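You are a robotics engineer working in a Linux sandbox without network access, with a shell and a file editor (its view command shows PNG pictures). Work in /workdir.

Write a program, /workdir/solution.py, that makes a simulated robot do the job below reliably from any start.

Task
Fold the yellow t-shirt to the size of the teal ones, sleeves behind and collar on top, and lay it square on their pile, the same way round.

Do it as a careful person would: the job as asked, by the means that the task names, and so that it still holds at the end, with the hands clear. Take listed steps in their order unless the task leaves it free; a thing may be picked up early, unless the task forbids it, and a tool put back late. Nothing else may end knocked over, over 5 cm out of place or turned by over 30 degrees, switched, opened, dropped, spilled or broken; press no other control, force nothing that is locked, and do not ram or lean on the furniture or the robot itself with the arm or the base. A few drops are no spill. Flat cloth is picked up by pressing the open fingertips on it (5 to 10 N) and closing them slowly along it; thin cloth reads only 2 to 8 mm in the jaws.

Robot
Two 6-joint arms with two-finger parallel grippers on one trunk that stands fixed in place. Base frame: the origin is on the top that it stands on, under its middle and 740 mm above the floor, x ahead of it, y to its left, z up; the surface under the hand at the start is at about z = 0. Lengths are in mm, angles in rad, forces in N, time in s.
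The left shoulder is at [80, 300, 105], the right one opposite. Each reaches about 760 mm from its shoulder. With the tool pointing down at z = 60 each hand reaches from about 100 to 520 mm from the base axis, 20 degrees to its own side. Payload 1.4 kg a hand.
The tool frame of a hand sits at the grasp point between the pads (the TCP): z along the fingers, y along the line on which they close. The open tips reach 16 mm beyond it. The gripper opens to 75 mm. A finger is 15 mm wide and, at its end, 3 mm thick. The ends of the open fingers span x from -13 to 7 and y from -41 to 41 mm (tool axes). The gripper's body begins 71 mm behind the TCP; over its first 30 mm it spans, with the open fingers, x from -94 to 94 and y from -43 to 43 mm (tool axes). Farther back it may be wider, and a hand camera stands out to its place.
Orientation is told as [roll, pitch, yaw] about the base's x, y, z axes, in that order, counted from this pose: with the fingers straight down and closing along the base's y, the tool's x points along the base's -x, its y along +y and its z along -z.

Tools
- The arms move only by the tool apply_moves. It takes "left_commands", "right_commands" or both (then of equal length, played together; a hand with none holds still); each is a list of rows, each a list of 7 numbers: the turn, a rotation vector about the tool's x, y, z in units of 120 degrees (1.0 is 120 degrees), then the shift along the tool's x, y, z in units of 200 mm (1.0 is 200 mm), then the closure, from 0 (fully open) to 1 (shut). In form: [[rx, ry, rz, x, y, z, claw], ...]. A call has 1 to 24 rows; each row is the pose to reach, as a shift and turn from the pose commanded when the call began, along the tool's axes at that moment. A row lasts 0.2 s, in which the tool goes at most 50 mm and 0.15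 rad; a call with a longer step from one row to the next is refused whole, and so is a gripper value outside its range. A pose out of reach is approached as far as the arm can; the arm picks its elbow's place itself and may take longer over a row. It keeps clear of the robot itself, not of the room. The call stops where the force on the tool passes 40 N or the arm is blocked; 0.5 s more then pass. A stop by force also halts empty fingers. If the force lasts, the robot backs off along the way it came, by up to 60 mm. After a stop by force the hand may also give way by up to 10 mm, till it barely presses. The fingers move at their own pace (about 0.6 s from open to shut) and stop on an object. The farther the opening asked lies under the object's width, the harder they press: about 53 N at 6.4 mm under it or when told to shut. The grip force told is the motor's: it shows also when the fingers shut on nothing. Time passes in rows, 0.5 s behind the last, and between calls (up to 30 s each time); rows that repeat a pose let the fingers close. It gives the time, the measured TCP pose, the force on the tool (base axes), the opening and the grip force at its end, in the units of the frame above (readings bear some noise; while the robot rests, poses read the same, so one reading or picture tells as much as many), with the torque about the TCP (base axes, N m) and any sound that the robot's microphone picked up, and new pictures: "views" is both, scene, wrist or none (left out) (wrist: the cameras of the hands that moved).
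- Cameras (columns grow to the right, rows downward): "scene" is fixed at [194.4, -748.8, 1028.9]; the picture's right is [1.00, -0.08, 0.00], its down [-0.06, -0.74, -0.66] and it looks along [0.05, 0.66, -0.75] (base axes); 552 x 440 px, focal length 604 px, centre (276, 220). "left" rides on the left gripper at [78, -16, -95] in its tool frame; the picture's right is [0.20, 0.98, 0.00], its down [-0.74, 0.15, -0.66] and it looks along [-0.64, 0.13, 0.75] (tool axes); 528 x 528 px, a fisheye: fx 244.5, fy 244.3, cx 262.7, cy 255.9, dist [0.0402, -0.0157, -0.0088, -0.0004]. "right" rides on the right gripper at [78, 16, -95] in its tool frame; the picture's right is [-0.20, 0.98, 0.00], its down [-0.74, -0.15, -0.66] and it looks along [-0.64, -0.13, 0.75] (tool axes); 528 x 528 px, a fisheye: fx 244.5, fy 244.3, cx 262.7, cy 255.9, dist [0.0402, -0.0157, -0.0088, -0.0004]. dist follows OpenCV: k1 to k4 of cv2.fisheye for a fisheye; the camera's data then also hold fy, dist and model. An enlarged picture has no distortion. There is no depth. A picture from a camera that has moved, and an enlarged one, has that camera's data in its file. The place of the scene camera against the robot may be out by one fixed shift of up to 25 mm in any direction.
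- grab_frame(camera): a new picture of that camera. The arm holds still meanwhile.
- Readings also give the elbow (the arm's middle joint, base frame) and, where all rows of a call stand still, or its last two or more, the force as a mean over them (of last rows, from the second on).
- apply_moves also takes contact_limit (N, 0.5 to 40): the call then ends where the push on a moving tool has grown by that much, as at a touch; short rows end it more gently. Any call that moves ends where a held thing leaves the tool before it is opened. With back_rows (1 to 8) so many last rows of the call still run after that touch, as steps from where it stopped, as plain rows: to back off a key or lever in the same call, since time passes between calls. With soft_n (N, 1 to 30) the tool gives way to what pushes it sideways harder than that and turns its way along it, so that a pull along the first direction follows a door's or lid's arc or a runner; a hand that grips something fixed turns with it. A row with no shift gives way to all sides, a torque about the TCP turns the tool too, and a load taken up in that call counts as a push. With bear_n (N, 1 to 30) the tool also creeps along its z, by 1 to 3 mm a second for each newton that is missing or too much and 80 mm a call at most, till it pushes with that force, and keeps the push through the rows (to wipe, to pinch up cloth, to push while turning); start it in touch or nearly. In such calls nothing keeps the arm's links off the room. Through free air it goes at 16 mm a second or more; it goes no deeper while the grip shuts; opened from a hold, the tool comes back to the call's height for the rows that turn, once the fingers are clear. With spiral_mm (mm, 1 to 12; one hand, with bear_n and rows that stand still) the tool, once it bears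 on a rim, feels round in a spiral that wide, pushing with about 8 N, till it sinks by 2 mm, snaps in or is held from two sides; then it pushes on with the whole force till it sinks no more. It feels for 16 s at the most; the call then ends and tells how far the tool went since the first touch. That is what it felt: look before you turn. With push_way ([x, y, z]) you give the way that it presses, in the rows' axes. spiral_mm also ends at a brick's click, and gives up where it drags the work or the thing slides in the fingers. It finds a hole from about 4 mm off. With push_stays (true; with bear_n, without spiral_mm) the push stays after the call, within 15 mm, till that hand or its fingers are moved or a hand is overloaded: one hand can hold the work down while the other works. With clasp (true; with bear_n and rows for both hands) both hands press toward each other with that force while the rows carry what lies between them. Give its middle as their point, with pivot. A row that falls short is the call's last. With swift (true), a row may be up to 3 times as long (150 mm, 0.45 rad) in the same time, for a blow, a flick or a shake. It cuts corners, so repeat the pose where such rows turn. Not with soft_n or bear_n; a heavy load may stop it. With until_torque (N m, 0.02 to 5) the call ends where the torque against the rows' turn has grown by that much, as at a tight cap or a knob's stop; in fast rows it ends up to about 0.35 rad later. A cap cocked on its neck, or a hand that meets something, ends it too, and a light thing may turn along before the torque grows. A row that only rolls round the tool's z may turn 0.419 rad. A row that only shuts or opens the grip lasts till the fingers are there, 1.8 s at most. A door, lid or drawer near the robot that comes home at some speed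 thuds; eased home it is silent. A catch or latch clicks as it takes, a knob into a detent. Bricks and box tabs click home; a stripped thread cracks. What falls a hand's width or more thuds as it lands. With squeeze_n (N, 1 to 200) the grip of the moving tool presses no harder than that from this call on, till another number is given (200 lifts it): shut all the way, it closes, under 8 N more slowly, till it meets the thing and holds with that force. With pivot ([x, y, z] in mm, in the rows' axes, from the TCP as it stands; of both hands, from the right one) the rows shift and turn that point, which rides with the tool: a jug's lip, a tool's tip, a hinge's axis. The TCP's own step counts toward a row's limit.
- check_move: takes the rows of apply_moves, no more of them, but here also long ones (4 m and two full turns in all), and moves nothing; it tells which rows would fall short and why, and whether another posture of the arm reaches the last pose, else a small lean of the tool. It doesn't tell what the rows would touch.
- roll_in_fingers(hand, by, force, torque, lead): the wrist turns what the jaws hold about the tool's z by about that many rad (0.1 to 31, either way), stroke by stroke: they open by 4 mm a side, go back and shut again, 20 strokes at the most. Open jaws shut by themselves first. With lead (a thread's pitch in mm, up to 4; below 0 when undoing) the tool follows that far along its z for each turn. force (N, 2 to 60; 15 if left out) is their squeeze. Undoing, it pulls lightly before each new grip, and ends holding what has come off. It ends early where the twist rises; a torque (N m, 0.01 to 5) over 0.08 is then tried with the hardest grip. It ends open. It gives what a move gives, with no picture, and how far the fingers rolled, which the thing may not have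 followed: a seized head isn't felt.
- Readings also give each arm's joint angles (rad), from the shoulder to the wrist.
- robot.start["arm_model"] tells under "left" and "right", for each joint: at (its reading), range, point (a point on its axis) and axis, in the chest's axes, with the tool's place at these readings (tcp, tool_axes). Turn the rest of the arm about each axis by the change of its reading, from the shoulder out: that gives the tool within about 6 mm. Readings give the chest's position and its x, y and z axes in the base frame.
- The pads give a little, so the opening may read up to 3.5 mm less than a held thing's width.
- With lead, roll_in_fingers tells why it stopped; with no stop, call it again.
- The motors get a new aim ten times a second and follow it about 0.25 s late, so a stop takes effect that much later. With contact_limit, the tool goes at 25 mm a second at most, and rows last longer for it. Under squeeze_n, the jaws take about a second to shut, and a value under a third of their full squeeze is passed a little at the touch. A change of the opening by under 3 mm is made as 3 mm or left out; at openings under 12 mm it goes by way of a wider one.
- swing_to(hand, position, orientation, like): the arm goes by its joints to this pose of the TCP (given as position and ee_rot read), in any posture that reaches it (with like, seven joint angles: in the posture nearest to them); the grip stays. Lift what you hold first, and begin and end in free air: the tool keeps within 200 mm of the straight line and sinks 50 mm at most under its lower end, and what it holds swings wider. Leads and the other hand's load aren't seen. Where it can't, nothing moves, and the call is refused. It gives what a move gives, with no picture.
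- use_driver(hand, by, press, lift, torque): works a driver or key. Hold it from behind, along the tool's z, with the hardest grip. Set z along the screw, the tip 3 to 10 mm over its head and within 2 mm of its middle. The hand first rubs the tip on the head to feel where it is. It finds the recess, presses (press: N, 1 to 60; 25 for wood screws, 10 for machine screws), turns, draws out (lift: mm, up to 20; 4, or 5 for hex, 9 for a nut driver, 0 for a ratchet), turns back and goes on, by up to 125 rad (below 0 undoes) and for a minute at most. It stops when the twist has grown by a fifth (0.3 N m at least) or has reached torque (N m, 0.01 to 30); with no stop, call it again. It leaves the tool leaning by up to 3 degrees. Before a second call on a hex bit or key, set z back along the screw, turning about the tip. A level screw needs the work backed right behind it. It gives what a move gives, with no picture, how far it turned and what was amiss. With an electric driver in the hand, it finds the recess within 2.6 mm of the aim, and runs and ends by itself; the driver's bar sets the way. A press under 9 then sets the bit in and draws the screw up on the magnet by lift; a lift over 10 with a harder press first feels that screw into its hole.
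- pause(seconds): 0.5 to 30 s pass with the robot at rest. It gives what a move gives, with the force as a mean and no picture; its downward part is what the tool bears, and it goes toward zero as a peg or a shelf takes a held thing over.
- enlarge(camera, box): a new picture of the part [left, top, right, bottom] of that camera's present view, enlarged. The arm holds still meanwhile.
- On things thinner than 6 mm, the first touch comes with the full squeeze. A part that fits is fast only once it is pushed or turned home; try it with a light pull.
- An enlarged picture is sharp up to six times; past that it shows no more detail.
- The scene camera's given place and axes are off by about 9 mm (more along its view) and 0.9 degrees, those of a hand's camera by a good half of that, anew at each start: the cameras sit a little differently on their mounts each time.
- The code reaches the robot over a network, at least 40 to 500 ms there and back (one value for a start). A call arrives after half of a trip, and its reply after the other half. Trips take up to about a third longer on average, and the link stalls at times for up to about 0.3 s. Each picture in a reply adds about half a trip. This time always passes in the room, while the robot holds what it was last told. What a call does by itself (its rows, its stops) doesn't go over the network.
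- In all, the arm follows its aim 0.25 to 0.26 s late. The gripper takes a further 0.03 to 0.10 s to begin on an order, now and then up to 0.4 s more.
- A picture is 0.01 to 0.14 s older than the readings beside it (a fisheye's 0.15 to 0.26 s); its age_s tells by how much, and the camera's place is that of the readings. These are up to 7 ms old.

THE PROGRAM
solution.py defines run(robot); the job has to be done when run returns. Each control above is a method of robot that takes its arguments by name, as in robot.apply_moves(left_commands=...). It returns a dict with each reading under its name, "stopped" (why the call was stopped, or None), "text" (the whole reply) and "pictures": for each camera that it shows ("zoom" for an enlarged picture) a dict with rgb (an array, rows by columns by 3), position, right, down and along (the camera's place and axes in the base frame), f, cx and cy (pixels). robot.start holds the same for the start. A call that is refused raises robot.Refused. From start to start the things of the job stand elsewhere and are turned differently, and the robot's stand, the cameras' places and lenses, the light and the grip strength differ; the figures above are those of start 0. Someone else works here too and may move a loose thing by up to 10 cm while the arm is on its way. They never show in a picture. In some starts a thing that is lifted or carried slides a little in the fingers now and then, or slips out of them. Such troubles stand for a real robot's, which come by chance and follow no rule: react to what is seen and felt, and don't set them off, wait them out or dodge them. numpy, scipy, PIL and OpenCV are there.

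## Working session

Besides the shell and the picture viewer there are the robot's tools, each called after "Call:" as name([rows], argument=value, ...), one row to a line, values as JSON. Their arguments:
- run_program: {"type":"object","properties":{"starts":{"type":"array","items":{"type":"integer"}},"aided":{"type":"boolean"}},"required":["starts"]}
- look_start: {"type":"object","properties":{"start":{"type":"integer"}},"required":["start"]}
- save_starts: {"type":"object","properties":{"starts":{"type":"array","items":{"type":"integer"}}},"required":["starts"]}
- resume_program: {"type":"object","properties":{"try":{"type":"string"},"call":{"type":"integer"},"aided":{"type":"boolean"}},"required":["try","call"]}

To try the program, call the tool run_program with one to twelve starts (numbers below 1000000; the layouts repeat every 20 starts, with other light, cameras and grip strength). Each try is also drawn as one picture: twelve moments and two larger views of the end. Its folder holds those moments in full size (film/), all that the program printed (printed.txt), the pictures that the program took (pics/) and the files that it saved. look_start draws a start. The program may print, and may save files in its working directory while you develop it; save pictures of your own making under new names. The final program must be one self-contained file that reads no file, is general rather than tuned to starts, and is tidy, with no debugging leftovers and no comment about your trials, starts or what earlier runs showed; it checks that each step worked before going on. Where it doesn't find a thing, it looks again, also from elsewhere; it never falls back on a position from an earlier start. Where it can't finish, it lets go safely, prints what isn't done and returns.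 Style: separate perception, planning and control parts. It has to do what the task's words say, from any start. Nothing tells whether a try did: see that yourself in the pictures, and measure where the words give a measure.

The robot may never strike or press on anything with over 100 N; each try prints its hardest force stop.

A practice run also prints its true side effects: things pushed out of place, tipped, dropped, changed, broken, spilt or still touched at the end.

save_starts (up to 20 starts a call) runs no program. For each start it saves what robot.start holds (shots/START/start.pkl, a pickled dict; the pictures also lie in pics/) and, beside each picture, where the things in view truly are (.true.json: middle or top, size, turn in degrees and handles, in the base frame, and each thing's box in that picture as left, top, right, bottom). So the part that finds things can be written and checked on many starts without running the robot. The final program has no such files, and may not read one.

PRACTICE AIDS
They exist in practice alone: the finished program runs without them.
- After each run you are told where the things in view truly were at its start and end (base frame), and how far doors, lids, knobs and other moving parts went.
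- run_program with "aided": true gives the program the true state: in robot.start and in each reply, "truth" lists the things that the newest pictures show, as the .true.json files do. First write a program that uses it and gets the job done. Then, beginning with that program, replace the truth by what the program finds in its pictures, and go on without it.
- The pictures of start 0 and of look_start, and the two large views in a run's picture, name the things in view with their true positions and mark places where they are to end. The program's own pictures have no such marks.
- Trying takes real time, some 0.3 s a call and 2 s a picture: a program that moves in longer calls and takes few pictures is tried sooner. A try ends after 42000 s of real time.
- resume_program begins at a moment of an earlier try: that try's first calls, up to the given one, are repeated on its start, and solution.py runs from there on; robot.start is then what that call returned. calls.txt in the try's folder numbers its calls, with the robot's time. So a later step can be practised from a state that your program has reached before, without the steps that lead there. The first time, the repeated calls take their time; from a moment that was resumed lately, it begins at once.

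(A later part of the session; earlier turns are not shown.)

```bash
cd /workdir; cat src/a_geom.py; cat src/b_calib.py
```

```text
"""Folds a crumpled t-shirt with two arms and lays it on a pile of folded ones.

Lengths are in mm, angles in rad, in the robot's base frame; the table top is z = 0.
"""
import copy
import itertools
import math
from contextlib import suppress
from dataclasses import dataclass, replace
from functools import cached_property

import cv2
import numpy as np
from scipy.ndimage import gaussian_filter1d, map_coordinates, minimum_filter1d
from scipy.optimize import least_squares
from scipy.spatial.transform import Rotation

LEFT, RIGHT = HANDS = ("left", "right")
DOWN = np.diag([-1.0, 1.0, -1.0])
UP = np.array([0.0, 0.0, 1.0])
FINGER_TIP = np.array([0.0, 0.0, 16.0])
CAMERA_SPOT = np.array([78.0, 0.0, -95.0])
JOINTS = [0, 1, 3, 4, 5, 6]
FULL_OPENING = 75.0


class Trouble(Exception):
    """A step did not work out; the text says which."""


class OutOfReach(Trouble):
    """The arms cannot do what was planned."""


class Hopeless(Trouble):
    """Trying again would not help."""


# --------------------------------------------------------------------------------------
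# Geometry
# --------------------------------------------------------------------------------------

def wrap(angle):
    return (angle + math.pi) % (2 * math.pi) - math.pi


def unit(v):
    v = np.asarray(v, float)
    return v / (np.linalg.norm(v, axis=-1, keepdims=True) + 1e-12)


def heading(v):
    return np.arctan2(v[1], v[0])


def direction(angle):
    return np.array([np.cos(angle), np.sin(angle)])


def across(v):
    """The plane vector turned a quarter turn counter-clockwise."""
    v = np.asarray(v, float)
    return np.stack([-v[..., 1], v[..., 0]], -1)


def at_height(p, z):
    return np.array([p[0], p[1], z], float)


def about(axis, angle):
    """Rotation about the coordinate axis 0, 1 or 2."""
    c, s = math.cos(angle), math.sin(angle)
    i, j = (axis + 1) % 3, (axis + 2) % 3
    R = np.eye(3)
    R[i, i], R[i, j], R[j, i], R[j, j] = c, -s, s, c
    return R


def turned(rotvec):
    return Rotation.from_rotvec(rotvec).as_matrix()


def from_rpy(rpy):
    return Rotation.from_euler("xyz", rpy).as_matrix() @ DOWN


def to_rpy(R):
    return Rotation.from_matrix(R @ DOWN).as_euler("xyz")


def attitude(yaw, lean):
    """Tool axes: turned by yaw about the vertical, then leaned so the fingers point along the plane vector lean."""
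    yaw, lean = np.asarray(yaw, float), np.asarray(lean, float)
    shape = np.broadcast_shapes(yaw.shape, lean.shape[:-1])
    yaw, lean = np.broadcast_to(yaw, shape).ravel(), np.broadcast_to(lean, shape + (2,)).reshape(-1, 2)
    zero = np.zeros_like(yaw)
    R = turned(np.c_[lean[:, 1], -lean[:, 0], zero]) @ turned(np.c_[zero, zero, yaw]) @ DOWN
    return R.reshape(shape + (3, 3))


def yaw_and_lean(R):
    lean = unit(R[:2, 2]) * math.acos(np.clip(-R[2, 2], -1, 1))
    upright = turned([-lean[1], lean[0], 0.0]) @ R @ DOWN
    return heading(upright[:2, 0]), lean


class Kinematics:
    """Closed-form model of one arm, with its measures taken from the robot's own arm model.

    As built it is the model behind the readings; amended with calibrated errors it tells where the arm truly is."""

    JOINT_STIFFNESS = np.array([80.0, 80.0, 80.0, 10.0, 10.0, 10.0])  # N m / rad
    FLEX = np.radians([0.0, -0.18, 0.27, 0.68, 0.18, 0.72])  # unread bending for each N m of the arm's weight
    SLACK = np.radians([0.0, 0.5, -0.58, 0.64, 0.12, 0.0])  # unread play, taken up by that weight
    SHOULDER_SETBACK = 8.8

    def __init__(self, model, chest):
        points = np.array(model["point"])[JOINTS] + chest
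        at = np.array(model["at"])[JOINTS]
        tool = np.array(model["tool_axes"]).T
        self.limits = np.array(model["range"])[JOINTS]
        self.side = -math.copysign(1.0, model["axis"][0][2])
        self.foot, self.tilt = at_height(points[0], 0.0), np.eye(3)
        self.shoulder_r = np.linalg.norm(points[1, :2] - points[0, :2])
        self.shoulder_z = points[1, 2]
        self.upper = np.linalg.norm(points[2] - points[1])
        fore = points[3] - points[2]
        self.fore = np.linalg.norm(fore)
        self.fore_bend = math.atan2(np.linalg.norm(fore[:2]), fore[2]) - at[1] - at[2]
        self.neck = (points[4] - points[3]) @ tool[:, 2]
        self.hand = tool.T @ (np.array(model["tcp"]) + chest - points[3] - self.neck * tool[:, 2])
        self.hand[1] = 0.0
        self.offset = np.zeros(6)  # true joint angles less their readings
        self.nominal = copy.copy(self)

    def amend(self, errors):
        """errors: six joint offsets, the foot's shift, and its tilt about x and y."""
        self.offset = errors[:6]
        self.foot = self.nominal.foot + errors[6:9]
        self.tilt = about(0, errors[9]) @ about(1, errors[10])
        self.shoulder_r = self.nominal.shoulder_r - self.SHOULDER_SETBACK

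    @property
    def base(self):
        return self.foot[:2]

    def chain(self, q):
        """Shoulder, elbow, forearm's end, wrist centre, TCP and the tool's axes."""
        turn = self.tilt @ about(2, -self.side * q[0])
        out, up = turn[:, 0], turn[:, 2]
        shoulder = self.foot + self.shoulder_z * up + self.shoulder_r * out
        elbow = shoulder + self.upper * (math.sin(q[1]) * out + math.cos(q[1]) * up)
        slope = q[1] + q[2] + self.fore_bend
        knuckle = elbow + self.fore * (math.sin(slope) * out + math.cos(slope) * up)
        frame = turn @ about(1, q[1] + q[2] + q[3] - math.pi)
        wrist = knuckle - self.neck * frame[:, 2]
        R = frame @ about(0, self.side * (q[4] - math.pi / 2)) @ about(2, self.side * q[5]) @ DOWN
        return shoulder, elbow, knuckle, wrist, wrist + R @ self.hand, R

    def forward(self, q):
        return self.chain(q)[4:]

    def tip(self, q):
        p, R = self.forward(q)
        return p + R @ FINGER_TIP

    def sag(self, q):
        """How far the arm's own weight turns each joint without its reading showing it."""
        def energy(angles):
            _, elbow, knuckle, wrist, _, R = self.nominal.chain(angles)
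            return 9.81e-3 * (0.95 * elbow + 0.45 * knuckle + 1.2 * wrist + R @ (7.0, 0.0, 56.0))[2]

        level = energy(q)
        torque = np.array([level - energy(q + 1e-4 * e) for e in np.eye(6)]) / 1e-4
        return self.FLEX * torque + self.SLACK * np.tanh(torque / 0.1)

    def true_angles(self, readings):
        return readings + self.offset + self.sag(readings)

    def aim_for(self, q):
        """The readings, within the joints' ranges, at which the arm truly has these angles."""
        return np.clip(q - self.offset - self.sag(q - self.offset), *(self.limits + (0.015, -0.015)).T)

    def inverse(self, p, R):
        """Joint angles for any array of TCP poses; the elbow stays straight where the pose is too far."""
        w = (np.asarray(p) - R @ self.hand - self.foot) @ self.tilt
        azimuth = np.arctan2(w[..., 1], w[..., 0])
        c, s = np.cos(azimuth)[..., None], np.sin(azimuth)[..., None]
        M = self.tilt.T @ R @ DOWN
        out, side = c * M[..., 0, :] + s * M[..., 1, :], c * M[..., 1, :] - s * M[..., 0, :]
        tilt = np.arcsin(np.clip(-side[..., 2], -1, 1))
        pitch = np.arctan2(out[..., 2], M[..., 2, 2])
        pitch = np.where(pitch > 1.5, pitch - 2 * math.pi, pitch)
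        roll = np.arctan2(side[..., 0], side[..., 1])
        r = np.hypot(w[..., 0], w[..., 1]) + self.neck * np.sin(pitch) - self.shoulder_r
        z = w[..., 2] + self.neck * np.cos(pitch) - self.shoulder_z
        cosine = (r * r + z * z - self.upper ** 2 - self.fore ** 2) / (2 * self.upper * self.fore)
        bend = np.arccos(np.clip(cosine, -1, 1))
        lift = np.arctan2(r, z) - np.arctan2(self.fore * np.sin(bend), self.upper + self.fore * np.cos(bend))
        elbow = bend - self.fore_bend
        return np.stack([-self.side * azimuth, lift, elbow, pitch + math.pi - lift - elbow,
                         self.side * tilt + math.pi / 2, self.side * roll], -1)

    def reach(self, tip, R):
        """Joint angles that put the fingertips there, and how far that is from being easy to reach (0: it is)."""
        p = np.asarray(tip) - R @ FINGER_TIP
        q = self.inverse(p, R)
        low, high = self.limits[:, 0] + 0.06, self.limits[:, 1] - 0.06
        low[1], low[2], high[2] = -0.85, 0.55, 2.7
        read = q - self.offset
        strain = (np.maximum(low - read, 0) + np.maximum(read - high, 0)).sum(-1)
        stretch = np.linalg.norm(p - R @ self.hand - self.foot - self.shoulder_z * UP, axis=-1)
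        strain += np.maximum(stretch - self.upper - self.fore - self.neck, 0) / 100
        camera = p + R @ CAMERA_SPOT
        strain += np.maximum(38 - camera[..., 2], 0) / 100
        return q, strain

    def give(self, q, force):
        """The joints' deflection under a force at the fingertips."""
        tip = self.tip(q)
        jacobian = np.array([self.tip(q + 1e-4 * e) - tip for e in np.eye(6)]) / 1e-4 / 1000
        return jacobian @ force / self.JOINT_STIFFNESS

    def azimuth(self, p):
        return heading((np.asarray(p)[..., :2] - self.base).T)


# --------------------------------------------------------------------------------------
# Perception: cameras and their calibration
# --------------------------------------------------------------------------------------

SHUT_HAND_OUTLINE = [[(265, 222), (175, 345), (112, 378), (115, 450), (160, 480), (160, 528), (325, 528),
                      (330, 480), (405, 450), (405, 410), (355, 400), (345, 345)]]
OPEN_HAND_OUTLINE = [[(188, 208), (40, 335), (100, 420), (165, 415), (195, 212)],
                     [(335, 232), (310, 400), (410, 430), (450, 390), (435, 340)],
                     [(95, 390), (450, 385), (410, 470), (325, 490), (325, 528), (160, 528), (110, 460)]]


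class View:
    """One picture of a hand's fisheye camera, with the camera's pose."""

    def __init__(self, reply, hand, kinematics):
        picture = reply["pictures"][hand]
        self.hand, self.kinematics = hand, kinematics
        self.rgb = np.ascontiguousarray(picture["rgb"])
        self.grey = cv2.GaussianBlur(self.rgb.astype(np.float32).mean(2), (0, 0), 0.7)
        self.focal = np.array([picture["f"], picture["fy"]])
        self.centre = np.array([picture["cx"], picture["cy"]])
        self.distortion = np.r_[np.asarray(picture["dist"])[::-1], 1.0]
        self.opening = reply[hand + "_gripper_width"]
        self.hidden = self._hidden()
        self.position = np.array(picture["position"], float)
        self.axes = Rotation.from_matrix(np.array([picture[k] for k in ("right", "down", "along")]).T).as_matrix()
        self.q = np.array(reply[hand + "_joint angles"])[JOINTS]
        self.sag = kinematics.sag(self.q)
        tcp, tool = kinematics.nominal.forward(self.q)
        self.mount = tool.T @ (self.position - tcp), tool.T @ self.axes

    def _hidden(self):
        """Pixels behind the camera's own hand or outside the lens's circle."""
        rows, cols = self.grey.shape
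        mask = np.zeros((rows, cols), np.uint8)
        for outline in SHUT_HAND_OUTLINE if self.opening < 10 else OPEN_HAND_OUTLINE:
            cv2.fillPoly(mask, [np.array(outline)], 1)
        mask = cv2.dilate(mask if self.hand == LEFT else mask[:, ::-1].copy(), np.ones((29, 29)))
        v, u = np.mgrid[:rows, :cols]
        mask[np.hypot(u - self.centre[0], v - self.centre[1]) > 1.08 * self.focal[0]] = 1
        mask[:3] = mask[-3:] = mask[:, :3] = mask[:, -3:] = 1
        return mask

    def correct(self, mount_error):
        """Sets the camera's pose from the amended arm model and the shift and turn of its mount."""
        self.tcp, self.tool = self.kinematics.forward(self.q + self.kinematics.offset + self.sag)
        self.position = self.tcp + self.tool @ (self.mount[0] + mount_error[:3])
        self.axes = self.tool @ self.mount[1] @ turned(mount_error[3:])

    def project(self, points, axes=None):
        v = (np.asarray(points, float) - self.position) @ (self.axes if axes is None else axes)
        r = np.hypot(v[..., 0], v[..., 1]) + 1e-9
        theta = np.minimum(np.arctan2(r, v[..., 2]), 1.4)
        return v[..., :2] * (theta * np.polyval(self.distortion, theta ** 2) / r)[..., None] * self.focal + self.centre

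    def rays(self, pixels):
        m = (np.asarray(pixels, float) - self.centre) / self.focal
        bent = theta = np.linalg.norm(m, axis=-1, keepdims=True) + 1e-9
        for _ in range(5):
            theta = bent / np.polyval(self.distortion, theta ** 2)
        return np.concatenate([m * np.sin(theta) / bent, np.cos(theta)], -1) @ self.axes.T

    def on_plane(self, pixels, z):
        rays = self.rays(pixels)
        return self.position + rays * ((z - self.position[2]) / rays[..., 2:])


def sample(image, pixels, order=1):
    return map_coordinates(image, [pixels[..., 1], pixels[..., 0]], order=order, mode="nearest")


def softened(gaps, scale):
    """Residuals whose squares grow only linearly beyond the scale, so that outliers count less."""
    return gaps / (1 + (gaps / scale) ** 2) ** 0.25


class Calibration:
    """Finds each arm's errors and its camera's mount from the arms' foot plates,
    the straightness of the table's front edge and the hand's own fingertips."""

    # For each arm: joint offsets, the foot's shift and tilt, the camera mount's shift and turn.
    USUAL = np.r_[np.radians([0.0, 2.35, -1.28, -0.95, 0.0, 0.0]), 4.0, 0.0, 1.0, 0.0, -0.017, np.zeros(6)]
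    SPREAD = np.r_[np.radians([0.6, 0.6, 0.5, 2.5, 1.5, 1.8]), 10.0, 2.0, 2.0, 0.004, 0.008,
                   5.0, 4.0, 5.0, 0.007, 0.007, 0.007]
    WOBBLE = np.array([0.5, 0.5, 0.5, 0.0015, 0.0015, 0.0015])  # of a camera's pose from one posture to the next
    PIXEL_NOISE = 0.25
    PLATE = (35.0, 100.0)  # half the depth and half the width of a foot plate
    TIP_CORNER = (3.7, 2.6, 16.0)  # a fingertip's visible corner: tool x, y beyond the jaw's face, z

    def __init__(self, kinematics):
        self.kinematics = kinematics
        self.table_edge = None  # x at y = 0, and slant
        self.edges, self.tips = {}, []
        self._adopt({hand: self.USUAL for hand in HANDS})
        deep, wide = self.PLATE
        marks = []
        for arm, s in itertools.product(kinematics.values(), (1, -1)):
            x, y = arm.nominal.base
            marks += [(x + deep, y + s * k, 1, 0) for k in np.linspace(46, wide - 12, 6)]
            marks += [(x - deep, y + s * k, -1, 0) for k in np.linspace(62, wide - 12, 3)]
            marks += [(x + k, y + s * wide, 0, s) for k in np.linspace(11 - deep, deep - 11, 7)]
        self.plate_marks = np.array(marks)

    def _adopt(self, errors):
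        self.errors = errors
        for hand in HANDS:
            self.kinematics[hand].amend(errors[hand][:11])

    def _place(self, view):
        view.correct(self.errors[view.hand][11:])

    def _marks(self, edge):
        """Points on the landmarks' edges, the way to their brighter side, and which are the plates'."""
        y = np.arange(-660.0, 661.0, 40.0)
        marks = np.vstack([self.plate_marks, np.c_[edge[0] + edge[1] * y, y, -np.ones_like(y), 0 * y]])
        zero = np.zeros(len(marks))
        return np.c_[marks[:, :2], zero], np.c_[marks[:, 2:], zero], np.arange(len(marks)) < len(self.plate_marks)

    @staticmethod
    def _normals(view, points, bright, axes):
        pixels = view.project(points, axes)
        normals = unit(across(view.project(points + np.cross(bright, UP), axes) - pixels))
        towards = np.sum(normals * (view.project(points + bright, axes) - pixels), -1, keepdims=True)
        return pixels, normals * np.sign(towards)

    def _search(self, view, span):
        """The camera's axes, turned by up to span, under which the landmarks best meet the picture's edges."""
        blurred = cv2.GaussianBlur(view.grey, (0, 0), 2.0)
        slope = np.dstack([cv2.Sobel(blurred, cv2.CV_32F, 1, 0), cv2.Sobel(blurred, cv2.CV_32F, 0, 1)])
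        slope[view.hidden > 0] = 0

        def scores(edge, plates, candidates):
            points, bright, is_plate = self._marks(edge)
            points, bright = points[is_plate == plates], bright[is_plate == plates]
            normals = self._normals(view, points, bright, view.axes)[1]
            pixels = np.clip(view.project(points, candidates).round().astype(int), 0, len(slope) - 1)
            return np.clip((slope[pixels[..., 1], pixels[..., 0]] * normals).sum(-1), -20, 70).sum(-1)

        steps = np.arange(-span, span + 1e-6, 0.014)
        candidates = turned(np.array(list(itertools.product(steps, repeat=3)))) @ view.axes
        known = self.table_edge is not None
        edges = [self.table_edge] if known else [np.array([x, 0.0]) for x in np.arange(350.0, 760.0, 6.0)]
        on_plates = scores(edges[0], True, candidates)
        best = np.argsort(-on_plates)[:len(candidates) if known else 300]
        total = np.array([on_plates[best] + scores(edge, False, candidates[best]) for edge in edges])
        i, j = np.unravel_index(total.argmax(), total.shape)
        self.table_edge = edges[i]
        return candidates[best[j]]

    def _measure(self, view, axes, span):
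        """For each landmark in sight: its index, the pixel of the edge found near it and that edge's normal."""
        points, bright, _ = self._marks(self.table_edge)
        pixels, normals = self._normals(view, points, bright, axes)
        steps = np.arange(-span - 1.0, span + 1.01, 0.5)
        lines = pixels[:, None] + steps[:, None] * normals[:, None]
        profile = sample(view.grey, lines)
        rise = profile[:, 4:] - profile[:, :-4]
        peak, row = rise.argmax(1), np.arange(len(points))
        inner = np.clip(peak, 1, rise.shape[1] - 2)
        a, b, c = (rise[row, inner + k] for k in (-1, 0, 1))
        shift = steps[2:-2][inner] + 0.25 * (a - c) / np.minimum(a - 2 * b + c, -1e-6)
        good = (peak == inner) & (b > 14) & ~sample(view.hidden, lines, 0).any(1)
        good &= np.linalg.norm(points - view.position, axis=1) < 950
        return row[good], (pixels + shift[:, None] * normals)[good], normals[good]

    def _tip_corners(self, view):
        x, beyond, z = self.TIP_CORNER
        return view.tcp + np.array([[x, s * (view.opening / 2 + beyond), z] for s in (1, -1)]) @ view.tool.T

    def add_fingertips(self, view):
        """Uses the open fingertips, where they stand out dark against the table."""
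        self._place(view)
        brightness = cv2.GaussianBlur(view.rgb.max(2).astype(np.float32), (0, 0), 0.7)
        for k, pixel in enumerate(view.project(self._tip_corners(view))):
            u, v = pixel.astype(int) - 24
            window = brightness[v:v + 68, u:u + 49]
            dark, light = np.percentile(window, [2, 60])
            labels = cv2.connectedComponents((window < (dark + light) / 2).astype(np.uint8))[1]
            rows, cols = np.nonzero((labels == np.bincount(labels[-1], labels[-1] > 0).argmax()) & (labels > 0))
            if light - dark > 40 and len(rows) and rows.min() > 1:
                self.tips.append((view, k, np.array([u + cols[rows <= rows.min() + 2].mean(), v + rows.min()])))

    @staticmethod
    def _gaps(view, points, found):
        index, pixels, normals = found
        return np.sum((view.project(points[index]) - pixels) * normals, 1)

    def _align(self, view, spans, freedom):
        """Moves the camera alone till the landmarks fit.

        Returns the edges that fit then, and weights for their gaps that allow for the camera's wobble."""
        points, position, axes = self._marks(self.table_edge)[0], view.position, view.axes

        def gaps(x):
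            move = x * self.WOBBLE
            view.position, view.axes = position + move[:3], turned(move[3:]) @ axes
            return self._gaps(view, points, found)

        def residuals(x):
            return np.r_[x / freedom, softened(gaps(x), max(span / 4, 1))]

        x = np.zeros(6)
        for span in spans:
            found = self._measure(view, view.axes, span)
            x = least_squares(residuals, x, max_nfev=6).x
            misfit = gaps(x)
        found = [part[np.abs(misfit) < 0.7] for part in found]
        wobble = np.array([gaps(x + e) for e in np.eye(6)]) - gaps(x)
        noise = wobble.T @ wobble + self.PIXEL_NOISE ** 2 * np.eye(wobble.shape[1])
        return found, np.linalg.inv(np.linalg.cholesky(noise))

    def _solve(self):
        scale = np.r_[self.SPREAD, self.SPREAD, 100.0, 0.002]
        prior = np.r_[self.USUAL, self.USUAL, self.table_edge[0], 0.0]

        def residuals(x):
            values = prior + x * scale
            self._adopt(dict(zip(HANDS, values[:-2].reshape(2, -1))))
            self.table_edge = values[-2:]
            points = self._marks(self.table_edge)[0]
            for view in {*self.edges, *(tip[0] for tip in self.tips)}:
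                self._place(view)
            gaps = [weights @ self._gaps(view, points, found) for view, (found, weights) in self.edges.items()]
            gaps += [view.project(self._tip_corners(view)[k]) - pixel for view, k, pixel in self.tips]
            return np.r_[x, softened(np.concatenate(gaps), 2.0)]

        start = (np.r_[self.errors[LEFT], self.errors[RIGHT], self.table_edge] - prior) / scale
        residuals(least_squares(residuals, start, max_nfev=5).x)

    def solve(self, wide_views, other_views):
        """Returns the share of the views that agree with the solution. The wide views need no good first guess."""
        for k, view in enumerate(wide_views):
            self._place(view)
            found = self._measure(view, self._search(view, 0.14 if k < 2 else 0.098), 5)
            self.edges[view] = found, np.eye(len(found[0]))
            self._solve()
        for view in wide_views + other_views:
            fits = []
            for search in (False, True):
                self._place(view)
                if search:
                    view.axes = self._search(view, 0.056)
                fits.append(self._align(view, (12, 8, 5, 3), 30))
            self.edges[view] = max(fits, key=lambda fit: len(fit[1]))
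        self._solve()
        for view in self.edges:
            self.edges[view] = self._align(view, (5, 3), 10)
        self._solve()
        points = self._marks(self.table_edge)[0]
        return np.mean([len(found[0]) > 10 and np.median(np.abs(self._gaps(view, points, found))) < 1.2
                        for view, (found, _) in self.edges.items()])

    def view(self, reply, hand):
        """A calibrated view, trimmed on the landmarks that it shows."""
        view = View(reply, hand, self.kinematics[hand])
        self._place(view)
        self._align(view, (4, 3), 0.5)
        return view
```

```bash
cd /workdir; ls dev; cat dev/t_reg.py; cat dev/t_fin.py; cat dev/seq.sh; cat dev/t_stk.py; cat dev/t_col5.py dev/t_col6.py
```

```text
ba.py
build.py
cam0.py
ctl0.py
e1.py
e2.py
e3.py
e4.py
e5.py
e6.py
e7.py
e8.py
e9.py
f3.py
f5.py
f6.py
f7.py
fake.py
kin.py
logbot.py
mk.sh
mont.py
rv.py
seq.sh
t_after.py
t_all.py
t_cal.py
t_cal2.py
t_cal3.py
t_cal4.py
t_cal5.py
t_cal6.py
t_cal7.py
t_cal8.py
t_cal9.py
t_col.py
t_col2.py
t_col3.py
t_col4.py
t_col5.py
t_col6.py
t_design.py
t_feas.py
t_fin.py
t_half.py
t_halves.py
t_hf.py
t_hq.py
t_hull.py
t_kin.py
t_look.py
t_look2.py
t_look3.py
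t_o.py
t_o2.py
t_one.py
t_ov.py
t_pick.py
t_piles.py
t_plan.py
t_reach.py
t_reg.py
t_sc.py
t_set.py
t_st.py
t_stk.py
t_tips.py
t_turn.py
t_v.py
t_w.py
t_z.py
from t_plan import *
def reg(top,now,spot,r=110):
    c=((spot-top.CORNER)/top.CELL).round().astype(int); n=int(r/top.CELL); m=10
    f=lambda T:cv2.GaussianBlur(np.dstack([T.yellow,T.colour[...,1]/(T.colour[...,0]+.05)]).astype(np.float32),(0,0),1)
    A,B=f(top),f(now); s=np.s_[c[0]-n:c[0]+n,c[1]-n:c[1]+n]
    mask=cv2.erode(now.seen.astype(np.uint8),np.ones((7,7)))[s]
    E=cv2.matchTemplate(A[c[0]-n-m:c[0]+n+m,c[1]-n-m:c[1]+n+m],B[s],cv2.TM_SQDIFF,mask=np.dstack([mask]*2).astype(np.float32))
    i=np.array(np.unravel_index(E.argmin(),E.shape)).clip(1,2*m-1); sub=lambda a,b,c:(a-c)/(2*(a-2*b+c)+1e-9)
    return (i-m+[sub(*E[i[0]-1:i[0]+2,i[1]]),sub(*E[i[0],i[1]-1:i[1]+2])])*top.CELL
if __name__=='__main__':
  for n in sys.argv[2:]:
    run=f'{sys.argv[1]}_start{n}'; R,K,C=load(run); t=open(f'/workdir/runs/{run}/log.txt').read()
    m=re.search(r'# overview (\d+)[^\n]*Half.*?# step stack[^\n]*? l \[(.*?)\] swerve (\S+) r \[(.*?)\].*?\n(\d+) apply[^\n]*\n[^\n]*l tip \[(.*?)\][^\n]*r tip \[(.*?)\][^\n]*\n[^\n]*\n[^\n]*l tip \[(.*?)\][^\n]*r tip \[(.*?)\]',t,re.S)
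    V=lambda s:np.array(list(map(float,s.split())))[:2]
    top=TopView([C.view(R[int(m.group(1))],h) for h in HANDS],3.); ax=AX[HALVE]; M=np.c_[ax,-across(ax)]; out=[]
    for h,g,hv,pr in zip(HANDS,(m.group(2),m.group(4)),m.group(6,7),m.group(8,9)):
        now=TopView([C.view(R[int(m.group(5))],h)],3.); d=reg(top,now,V(g))
        out+=[d@M,(V(hv)-V(g))@M,(V(pr)-V(g))@M]
    print(n,m.group(3),'L view',out[0].round(1),'hov',out[1].round(),'press',out[2].round(),'| R view',out[3].round(1),'hov',out[4].round(),'press',out[5].round(),'| skew view',round((out[0]-out[3])[1],1),'press',round((out[2]-out[5])[1],1))
# final views with the pile's outline: python3 t_fin.py run starts...   (n:k picks the k-th final)
from rv import *
import re
def packet(top,pile):
    offsets = pile.measure(top.shirt.points) - (pile.length / 2, 0.0)
    outward = np.array([[1, 0], [-1, 0], [0, 1], [0, -1]])
    reaches, facing = offsets @ outward.T, pile.measure(pile.foot + top.shirt.normals) @ outward.T
    edges = np.array([np.percentile(reach[way >= min(way.max(), 0.7)], 60) for reach, way in zip(reaches.T, facing.T)])
    c=pile.measure(top.print_middle(pile.axis))-(pile.length/2,0)
    return f'edges(collar,fold,far,near) {(edges-np.repeat([pile.length,pile.width],2)/2).round()} out {(reaches.max(0)-edges).round()} size {edges[:2].sum():.0f}x{edges[2:].sum():.0f} box {reaches.max(0)[:2].sum():.0f}x{reaches.max(0)[2:].sum():.0f} collar {(c+(160-pile.length/2,0)).round()}'
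if __name__=='__main__':
  ims=[];L=[]
  for a in sys.argv[2:]:
    n,_,j=a.partition(':'); r=f'{sys.argv[1]}_start{n}'; R,K,C=load(r); t=open(f'/workdir/runs/{r}/log.txt').read(); m=re.findall(r'# final (\d+)',t)
    if not m: continue
    k=int(m[int(j or 0)]); v=C.view(R[max(j for j in R if j<=k)],RIGHT); im=ortho(v,x0=150,x1=490,y0=-350,y1=-10,res=0.9,z=65).copy()
    p=re.findall(r'# pile Oblong\(foot=array\(\[(.*?)\]\), axis=array\(\[(.*?)\]\), length=np.float64\((.*?)\), width=np.float64\((.*?)\)',t[:t.index(f'# final {k}')])[-1]
    o=Oblong(np.array(eval(p[0])),np.array(eval(p[1])),float(p[2]),float(p[3]))
    P=np.array([o.at(a,b*o.width/2) for a,b in((0,1),(0,-1),(o.length,-1),(o.length,1))]); cv2.polylines(im,[(np.c_[-10-P[:,1],490-P[:,0]]/0.9).round().astype(np.int32)],True,(255,0,0),1)
    ims.append(im); L.append(f'{a} {k}'); top=TopView([v],65); print(a,f'pile {o.length:.0f}x{o.width:.0f}',packet(top,o),len(faults_of(top,o)))
  sheet(ims,4,labels=L)
#!/bin/sh
# step sequence of each run of a batch
for d in /workdir/runs/$1_start*; do echo -n "${d##*start}: "; grep -E "# (step|final|print Looking|ruled)|STOP" $d/log.txt | sed -E 's/ *# step (\w+).*/\1/; s/ *# final ([0-9]+) (.*)/FINAL\1\2/; s/ *# print Looking again, as (.{0,28}).*/!(\1)/; s/ *# ruled out (.*)/X/; s/^([0-9]+) .*STOP (.{0,50}).*/STOP\1(\2)/' | tr '\n' ' ' | sed -E 's/spread/sp/g; s/flatten/fl/g; s/halve/ha/g; s/turn /tu /g; s/stack/ST/g; s/(X )(X )+/XX /g' | cut -c1-330; echo; done
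from t_plan import *
import pickle
def closest(a,b):
    d=np.linalg.norm(a[:,None]-b,axis=2)-BALL_RADII[:,None]-BALL_RADII; i,j=np.unravel_index(d.argmin(),d.shape); return f'{d.min():.0f}({i//5}.{i%5},{j//5}.{j%5})'
def cases():
    if os.path.exists('/tmp/halves.pkl'): raw=pickle.load(open('/tmp/halves.pkl','rb'))
    else:
        raw=[]
        for d in sorted(glob.glob('/workdir/runs/01[01]_start*')):
            t=open(d+'/log.txt').read(); m=re.search(r'# overview \d+ .*(Half\(.*\))',t)
            if m: raw.append((d.split('/')[-1],m.group(1),repr(pile_in(t))))
        pickle.dump(raw,open('/tmp/halves.pkl','wb'))
    for run,h,p in raw:
        d='/workdir/runs/'+run; st=pickle.load(open(d+'/r000.pkl','rb')); K={h:Kinematics(st['arm_model'][h],np.array(st['chest position'])) for h in HANDS}
        C=Calibration(K); e,edge=pickle.load(open(d+'/calibration.pkl','rb')); C._adopt(e)
        ev=lambda s:eval(s,{**globals(),'array':np.array})
        yield run[-2:],K,ev(h),ev(p)
class Any(Course):
    def _choose(s):
        try: super()._choose()
        except OutOfReach: pass
        s.paths={h:x.path for h,x in s.holds.items()}
def one(a):
    n,K,half,pile=a; mv=stack(half,pile)
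    try: c=Any(K,mv.stations,pile,mv.swerves)
    except Exception as e: return f'{n} none'
    H=c.holds; legs=[closest(*[hull(K[h],getattr(H[h],w)) for h in HANDS]) for w in('high','hover')]+['|']
    for k in range(1,len(c.marks)):
        L=c.leg(k); legs.append(min((closest(hull(K[LEFT],a),hull(K[RIGHT],b)) for a,b in zip(*L.values())),key=lambda s:float(s.split('(')[0])))
    return f'{n} {pile.at(pile.length/2).round()} {heading(-pile.axis):.2f} c{c.cost:.1f} {gaps(K,c)[1:]} {pinches(K,c)} '+' '.join(legs)
if __name__=='__main__':
    from multiprocessing import Pool
    with Pool(2) as P:
        for r in P.imap(one,list(cases())): print(r)
from t_plan import *
def finals(batches):
    for b in batches:
      for d in sorted(glob.glob(f'/workdir/runs/{b}_start*'),key=lambda d:int(d.split('start')[-1])):
        t=open(d+'/log.txt').read(); ks=list(dict.fromkeys(map(int,re.findall(r'# final (\d+)',t))))
        if not ks: continue
        R,K,C=load(d.split('/')[-1])
        for k in ks:
            p=re.findall(r'# pile (Oblong.*)',t[:t.index(f'# final {k}')])[-1]
            yield f"{d.split('start')[-1]}:{k}",C.view(R[max(j for j in R if j<=k)],RIGHT),eval(p,{**globals(),'array':np.array})
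if __name__=='__main__':
    F=list(finals(sys.argv[1:])); pickle.dump([(n,TopView([v],65.).colour.astype(np.float16),p) for n,v,p in F],open('/tmp/finals.pkl','wb')); print(len(F),F[0][1].position)
from rv import *
F=pickle.load(open('/tmp/finals.pkl','rb')); ims=[];L=[]
def top_of(col):
    T=TopView.__new__(TopView); T.colour=col.astype(np.float32); T.yellow=T._yellow(T.colour); T.seen=T.colour.sum(2)>0; T.z=65; return T
if __name__=='__main__':
  for n,col,p in F:
    T=top_of(col); r=cv2.GaussianBlur(T.colour[...,0],(0,0),1.0); cloth=T._cloth(5)
    base=cv2.morphologyEx(r,cv2.MORPH_CLOSE,cv2.getStructuringElement(cv2.MORPH_ELLIPSE,(9,9))); d=(1-r/base)*cloth
    c=((p.at(p.length/2)-T.CORNER)/1.5).astype(int); im=d[c[0]-88:c[0]+88,c[1]-80:c[1]+80][::-1,::-1]
    ims.append(np.dstack([np.clip(im*1500,0,255).astype(np.uint8)]*3)); L.append(n)
  sheet(ims,8,labels=L)
```

```bash
cd /workdir; cat dev/rv.py; cat dev/t_after.py; ls runs | tail -15; ls runs/013_start38 runs/013_start38/film; df -h . | tail -1; cat /tmp/ed.py
```

```text
"""helpers to load a run's views"""
import pickle,glob,sys,os
exec(''.join(open('/workdir/src/'+f).read() for f in('a_geom.py','b_calib.py','c_percept.py','e_motion.py','f_plan.py')))
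from PIL import Image, ImageDraw
np.set_printoptions(precision=2,suppress=True,linewidth=220)
def load(run):
    d='/workdir/runs/'+run
    R={int(f[-7:-4]):pickle.load(open(f,'rb')) for f in sorted(glob.glob(d+'/r???.pkl'))}
    st=R[0]; K={h:Kinematics(st['arm_model'][h],np.array(st['chest position'])) for h in HANDS}
    C=Calibration(K)
    for f in ('/cal2.pkl','/calibration.pkl'):
        if os.path.exists(d+f):
            e,edge=pickle.load(open(d+f,'rb'))
            if len(e[LEFT])==17: C._adopt(e); C.table_edge=edge; break
    return R,K,C
def ortho(v,x0=20,x1=560,y0=-130,y1=500,res=1.5,z=0):
    X,Y=np.meshgrid(np.arange(x1,x0,-res),np.arange(y1,y0,-res),indexing='ij')
    uv=v.project(np.dstack([X,Y,0*X+z])).astype(np.float32)
    return cv2.remap(v.rgb,uv[...,0],uv[...,1],cv2.INTER_CUBIC)
def overviews(R):
    return [k for k,r in R.items() if 'left_joint angles' in r and 'left' in r['pictures'] and 'right' in r['pictures'] and r['right_position'][2]>440 and r['left_position'][2]>490 and abs(r['left_joint angles'][0]+.25)<.1 and r['right_joint angles'][0]>.7]
def sheet(ims,cols,out='/tmp/v.png',labels=None):
    h=max(i.shape[0] for i in ims); w=max(i.shape[1] for i in ims)
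    M=np.zeros((h*((len(ims)+cols-1)//cols),w*cols,3),np.uint8)
    for k,i in enumerate(ims):
        i=np.ascontiguousarray(i)
        if labels: cv2.putText(i,str(labels[k]),(4,14),cv2.FONT_HERSHEY_SIMPLEX,0.45,(255,0,255),1)
        M[k//cols*h:k//cols*h+i.shape[0],k%cols*w:k%cols*w+i.shape[1]]=i
    Image.fromarray(M).save(out)
def show(T,box=(20,560,-130,500),zoom=1,lines=(),dots=()):
    im=np.clip(T.colour*190,0,255).astype(np.uint8); im=np.ascontiguousarray(cv2.resize(im,None,fx=zoom,fy=zoom,interpolation=cv2.INTER_CUBIC))
    px=lambda p:(((np.asarray(p)[...,:2]-T.CORNER)/T.CELL+.5)*zoom-.5)[...,::-1]
    for l in lines: cv2.polylines(im,[(px(l)*16).round().astype(np.int32)],True,(255,0,0),1,cv2.LINE_AA,4)
    for d in dots: cv2.circle(im,tuple(px(d).round().astype(int).tolist()),3,(0,0,255),-1)
    a,b=px([box[0],box[2]]).astype(int),px([box[1],box[3]]).astype(int)
    return im[max(a[1],0):b[1],max(a[0],0):b[0]][::-1,::-1]
# overviews after a given kind of move: python3 t_after.py run kind [starts]
from rv import *
import re
ims=[];L=[]
for d in sorted(glob.glob(f'/workdir/runs/{sys.argv[1]}_start*'),key=lambda d:int(d.split('start')[-1])):
    r=d.split('/')[-1]; n=r.split('start')[-1]
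    if sys.argv[3:] and n not in sys.argv[3:]: continue
    t=open(d+'/log.txt').read(); ks=[]; last=None
    for m in re.finditer(r'# (step|overview|print Looking) (\w+)',t):
        if m.group(1)=='overview':
            if last==sys.argv[2]: ks.append(int(m.group(2)))
            last=None
        else: last=m.group(2)
    if not ks: continue
    R,K,C=load(r)
    for k in ks[:int(os.environ.get('N',9))]:
        T=TopView([C.view(R[max(j for j in R if j<=k)],h) for h in HANDS],3.); im=show(T,(60,570,-170,530)); z=float(os.environ.get('Z',.7))
        ims.append(cv2.resize(np.ascontiguousarray(im),None,fx=z,fy=z,interpolation=cv2.INTER_AREA)); L.append(f'{n}:{k}')
sheet(ims,int(os.environ.get('C',4)),labels=L)
012_start7
012_start8
012_start9
013_start36
013_start37
013_start38
013_start39
013_start40
013_start41
013_start42
013_start43
013_start44
013_start45
013_start46
013_start47
runs/013_start38:
calibration.pkl
calls.txt
film
film.png
log.txt
pics
printed.txt
r000.pkl
r001.pkl
r002.pkl
r003.pkl
r004.pkl
r005.pkl
r006.pkl
r007.pkl
r008.pkl
r009.pkl
r010.pkl
r013.pkl
r014.pkl
r017.pkl
r022.pkl
r025.pkl
r029.pkl
r032.pkl
r037.pkl
r038.pkl
r041.pkl
r048.pkl
r049.pkl
solution.py

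runs/013_start38/film:
00_0s.png
01_11s.png
02_25s.png
03_43s.png
04_60s.png
05_77s.png
06_94s.png
07_108s.png
08_124s.png
09_148s.png
10_166s.png
11_171s.png
/dev/vda        252G  6.1G   76G   8% /
def sub(f,a,b):
    p='/workdir/src/'+f; t=open(p).read(); assert t.count(a)==1,(t.count(a),a); open(p,'w').write(t.replace(a,b))
def between(f,a,b,new):
    p='/workdir/src/'+f; t=open(p).read(); i=t.index(a); j=t.index(b,i) if b else len(t); open(p,'w').write(t[:i]+new+t[j:])
```

```bash
cd /workdir/dev; python3 t_fin.py 013 36 37 38 39 40 41 42 43 44 45 46 47; python3 t_reg.py 013 36 37 38 39 40 41 42 43 44 45 46 47; ./seq.sh 013; cat t_plan.py
```

```text
36 pile 214x172 edges(collar,fold,far,near) [-2. -1.  1.  9.] out [ 4.  8. 13.  8.] size 212x181 box 224x202 collar [ 5. -5.] 0
37 pile 211x168 edges(collar,fold,far,near) [-5.  0.  8. 10.] out [3. 1. 7. 7.] size 206x186 box 210x200 collar [1. 2.] 0
38 pile 212x170 edges(collar,fold,far,near) [ -9.  23.  -1. -11.] out [ 2.  9.  3. 16.] size 226x158 box 237x177 collar [-35.  26.] 4
39 pile 214x170 edges(collar,fold,far,near) [-1. -2. 12. 11.] out [6. 2. 2. 8.] size 210x194 box 219x205 collar [-3.  3.] 0
40 pile 212x170 edges(collar,fold,far,near) [3. 2. 4. 9.] out [2. 9. 3. 5.] size 217x183 box 228x191 collar [ 0. -1.] 0
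41 pile 211x168 edges(collar,fold,far,near) [ 5. -3. 10.  3.] out [4. 7. 3. 6.] size 213x182 box 223x190 collar [2. 8.] 0
42 pile 214x170 edges(collar,fold,far,near) [-6.  7. 16. -1.] out [ 3.  3.  2. 10.] size 216x185 box 221x197 collar [-9.  5.] 0
43 pile 211x169 edges(collar,fold,far,near) [-4.  4. 13. -4.] out [6. 1. 2. 2.] size 211x178 box 218x182 collar [-2. 15.] 0
44 pile 211x169 edges(collar,fold,far,near) [-6.  4.  4.  2.] out [9. 1. 2. 5.] size 209x175 box 219x182 collar [ 2. -1.] 0
45 pile 214x170 edges(collar,fold,far,near) [-0.  0. 17. -1.] out [3. 4. 2. 8.] size 213x186 box 221x196 collar [ 2. 12.] 0
46 pile 212x170 edges(collar,fold,far,near) [-4. -4. 14.  2.] out [2. 9. 4. 5.] size 204x186 box 215x196 collar [11.  1.] 0
47 pile 213x170 edges(collar,fold,far,near) [ 3. -2.  0. -3.] out [2. 2. 5. 3.] size 213x167 box 217x175 collar [ 2. 14.] 0
36 0.30 L view [0.2 4.5] hov [1. 2.] press [3. 9.] | R view [ 5.  -2.2] hov [-1. -1.] press [-1.  0.] | skew view 6.7 press 8.2
37 0.00 L view [1.6 4.2] hov [0. 1.] press [2. 0.] | R view [3.8 1. ] hov [-2.  2.] press [-2.  1.] | skew view 3.1 press -0.4
38 0.30 L view [-0.7  4.5] hov [1. 2.] press [ 4. 10.] | R view [ 9.9 -1.1] hov [ 4. -6.] press [-1. 12.] | skew view 5.6 press -1.6
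39 0.30 L view [0.4 4.8] hov [1. 2.] press [ 5. 10.] | R view [3.2 1.3] hov [2. 0.] press [ 2. -1.] | skew view 3.6 press 10.4
40 0.30 L view [-1.1  4.9] hov [0. 1.] press [ 5. 10.] | R view [3.7 0.5] hov [-2. -2.] press [-2. -0.] | skew view 4.4 press 10.4
41 0.30 L view [2.2 5.1] hov [-1.  3.] press [ 5. 10.] | R view [1.2 0.7] hov [-1.  0.] press [0. 0.] | skew view 4.4 press 9.8
42 0.30 L view [-2.1  4. ] hov [ 1. -0.] press [4. 6.] | R view [ 1.4 -0.1] hov [ 2. -3.] press [ 0. -2.] | skew view 4.1 press 8.2
43 0.30 L view [0.9 2.8] hov [-1.  0.] press [4. 7.] | R view [1.4 1. ] hov [1. 2.] press [-1.  1.] | skew view 1.8 press 5.6
44 0.00 L view [-0.   2.7] hov [1. 2.] press [3. 2.] | R view [2.1 2.1] hov [-1.  1.] press [-2.  1.] | skew view 0.6 press 1.5
45 0.30 L view [-0.4  3.2] hov [1. 2.] press [3. 6.] | R view [5.6 1.2] hov [-1.  0.] press [-1.  1.] | skew view 2.0 press 5.0
46 0.30 L view [-0.6  2.8] hov [-2. -2.] press [4. 6.] | R view [3.1 0.1] hov [ 2. -2.] press [-1. -2.] | skew view 2.6 press 7.9
47 0.30 L view [-1.9  4.5] hov [2. 2.] press [5. 8.] | R view [2.8 2.4] hov [-0. -1.] press [-1.  0.] | skew view 2.0 press 7.5
36: sp fl ha X ST FINAL49[] 

37: sp tu fl ha ST FINAL56[] 

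38: sp fl ha ST FINAL48["its edges are off the pile's", "its size is not the pile's", 'a part of it sticks out', 'its collar is out of place'] 

39: sp tu fl ha X ST FINAL59[] 

40: sp fl ha ST FINAL48[] 

41: sp tu fl ha X ST FINAL59[] 

42: sp fl ha X ST FINAL50[] 

43: sp tu fl ha X ST FINAL58[] 

44: sp tu fl ha ST FINAL57[] 

45: sp fl ha ST FINAL48[] 

46: sp fl ha XX ST FINAL52[] 

47: sp fl ha ST FINAL48[] 

# re-plans logged steps from saved views: python3 t_plan.py run kinds starts
from rv import *
import re,time
from t_col4 import pile_in
AX={SPREAD:direction(math.pi),TURN:direction(-.15+math.pi/2),FLATTEN:direction(SLANT-math.pi/2),HALVE:direction(SLANT-math.pi/2)}
def steps(run,after):
    R,K,C=load(run); t=open(f'/workdir/runs/{run}/log.txt').read(); pile=pile_in(t); last=None
    for m in re.finditer(r'# (step|overview|final|print Looking) (\w+)',t):
        if m.group(1)=='step': last=m.group(2); continue
        if m.group(1)=='print Looking': last=None; continue
        if str(last) not in after: continue
        k=int(m.group(2)); views=[C.view(R[max(j for j in R if j<=k)],h) for h in HANDS]
        top=TopView(views[1:],65.) if m.group(1)=='final' else TopView(views,3.) if last else TopView(views,0.,strict=True)
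        if not top.shirt: continue
        prev=last and Move(last,[Bar(np.array([175.,200]),0,1.45,450)]*2,AX.get(last,pile.axis))
        t0=time.time(); fails=0; c=None
        for mv in moves_for(top,prev,pile,C.table_edge[0]):
            try: c=Course(K,mv.stations,pile,mv.swerves); break
            except OutOfReach: fails+=1
        if c: yield K,top,mv,c,k,last,fails,time.time()-t0
def gaps(K,c):
    H=c.holds; return np.round([gap_between(H[LEFT].hulls,H[RIGHT].hulls),gap_between(H[LEFT].read_hulls,H[RIGHT].read_hulls),min(gap_to_trunk(K[h],H[h].hulls) for h in HANDS),min(gap_to_trunk(K[h],H[h].read_hulls) for h in HANDS)])
def pinches(K,c): 
    yl=[yaw_and_lean(K[h].forward(c.paths[h][0])[1]) for h in HANDS]
    return f'swerve {np.round([wrap(2*(y-c.stations[0].heading))/2 for y,l in yl],2)} lean {np.round([np.linalg.norm(l) for y,l in yl],2)}'
def one(n):
    return [f'{n}:{k} {last} > {mv.kind} fails {fails} cost {c.cost:.1f} t {dt:.1f} {gaps(K,c)} {pinches(K,c)}' for K,top,mv,c,k,last,fails,dt in itertools.islice(steps(f'{sys.argv[1]}_start{n}',sys.argv[2].split(',')),int(os.environ.get('N',9)))]
if __name__=='__main__':
    from multiprocessing import Pool
    with Pool(2) as P:
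        for r in P.imap(one,sys.argv[3:]): print(*r,sep='\n')
```

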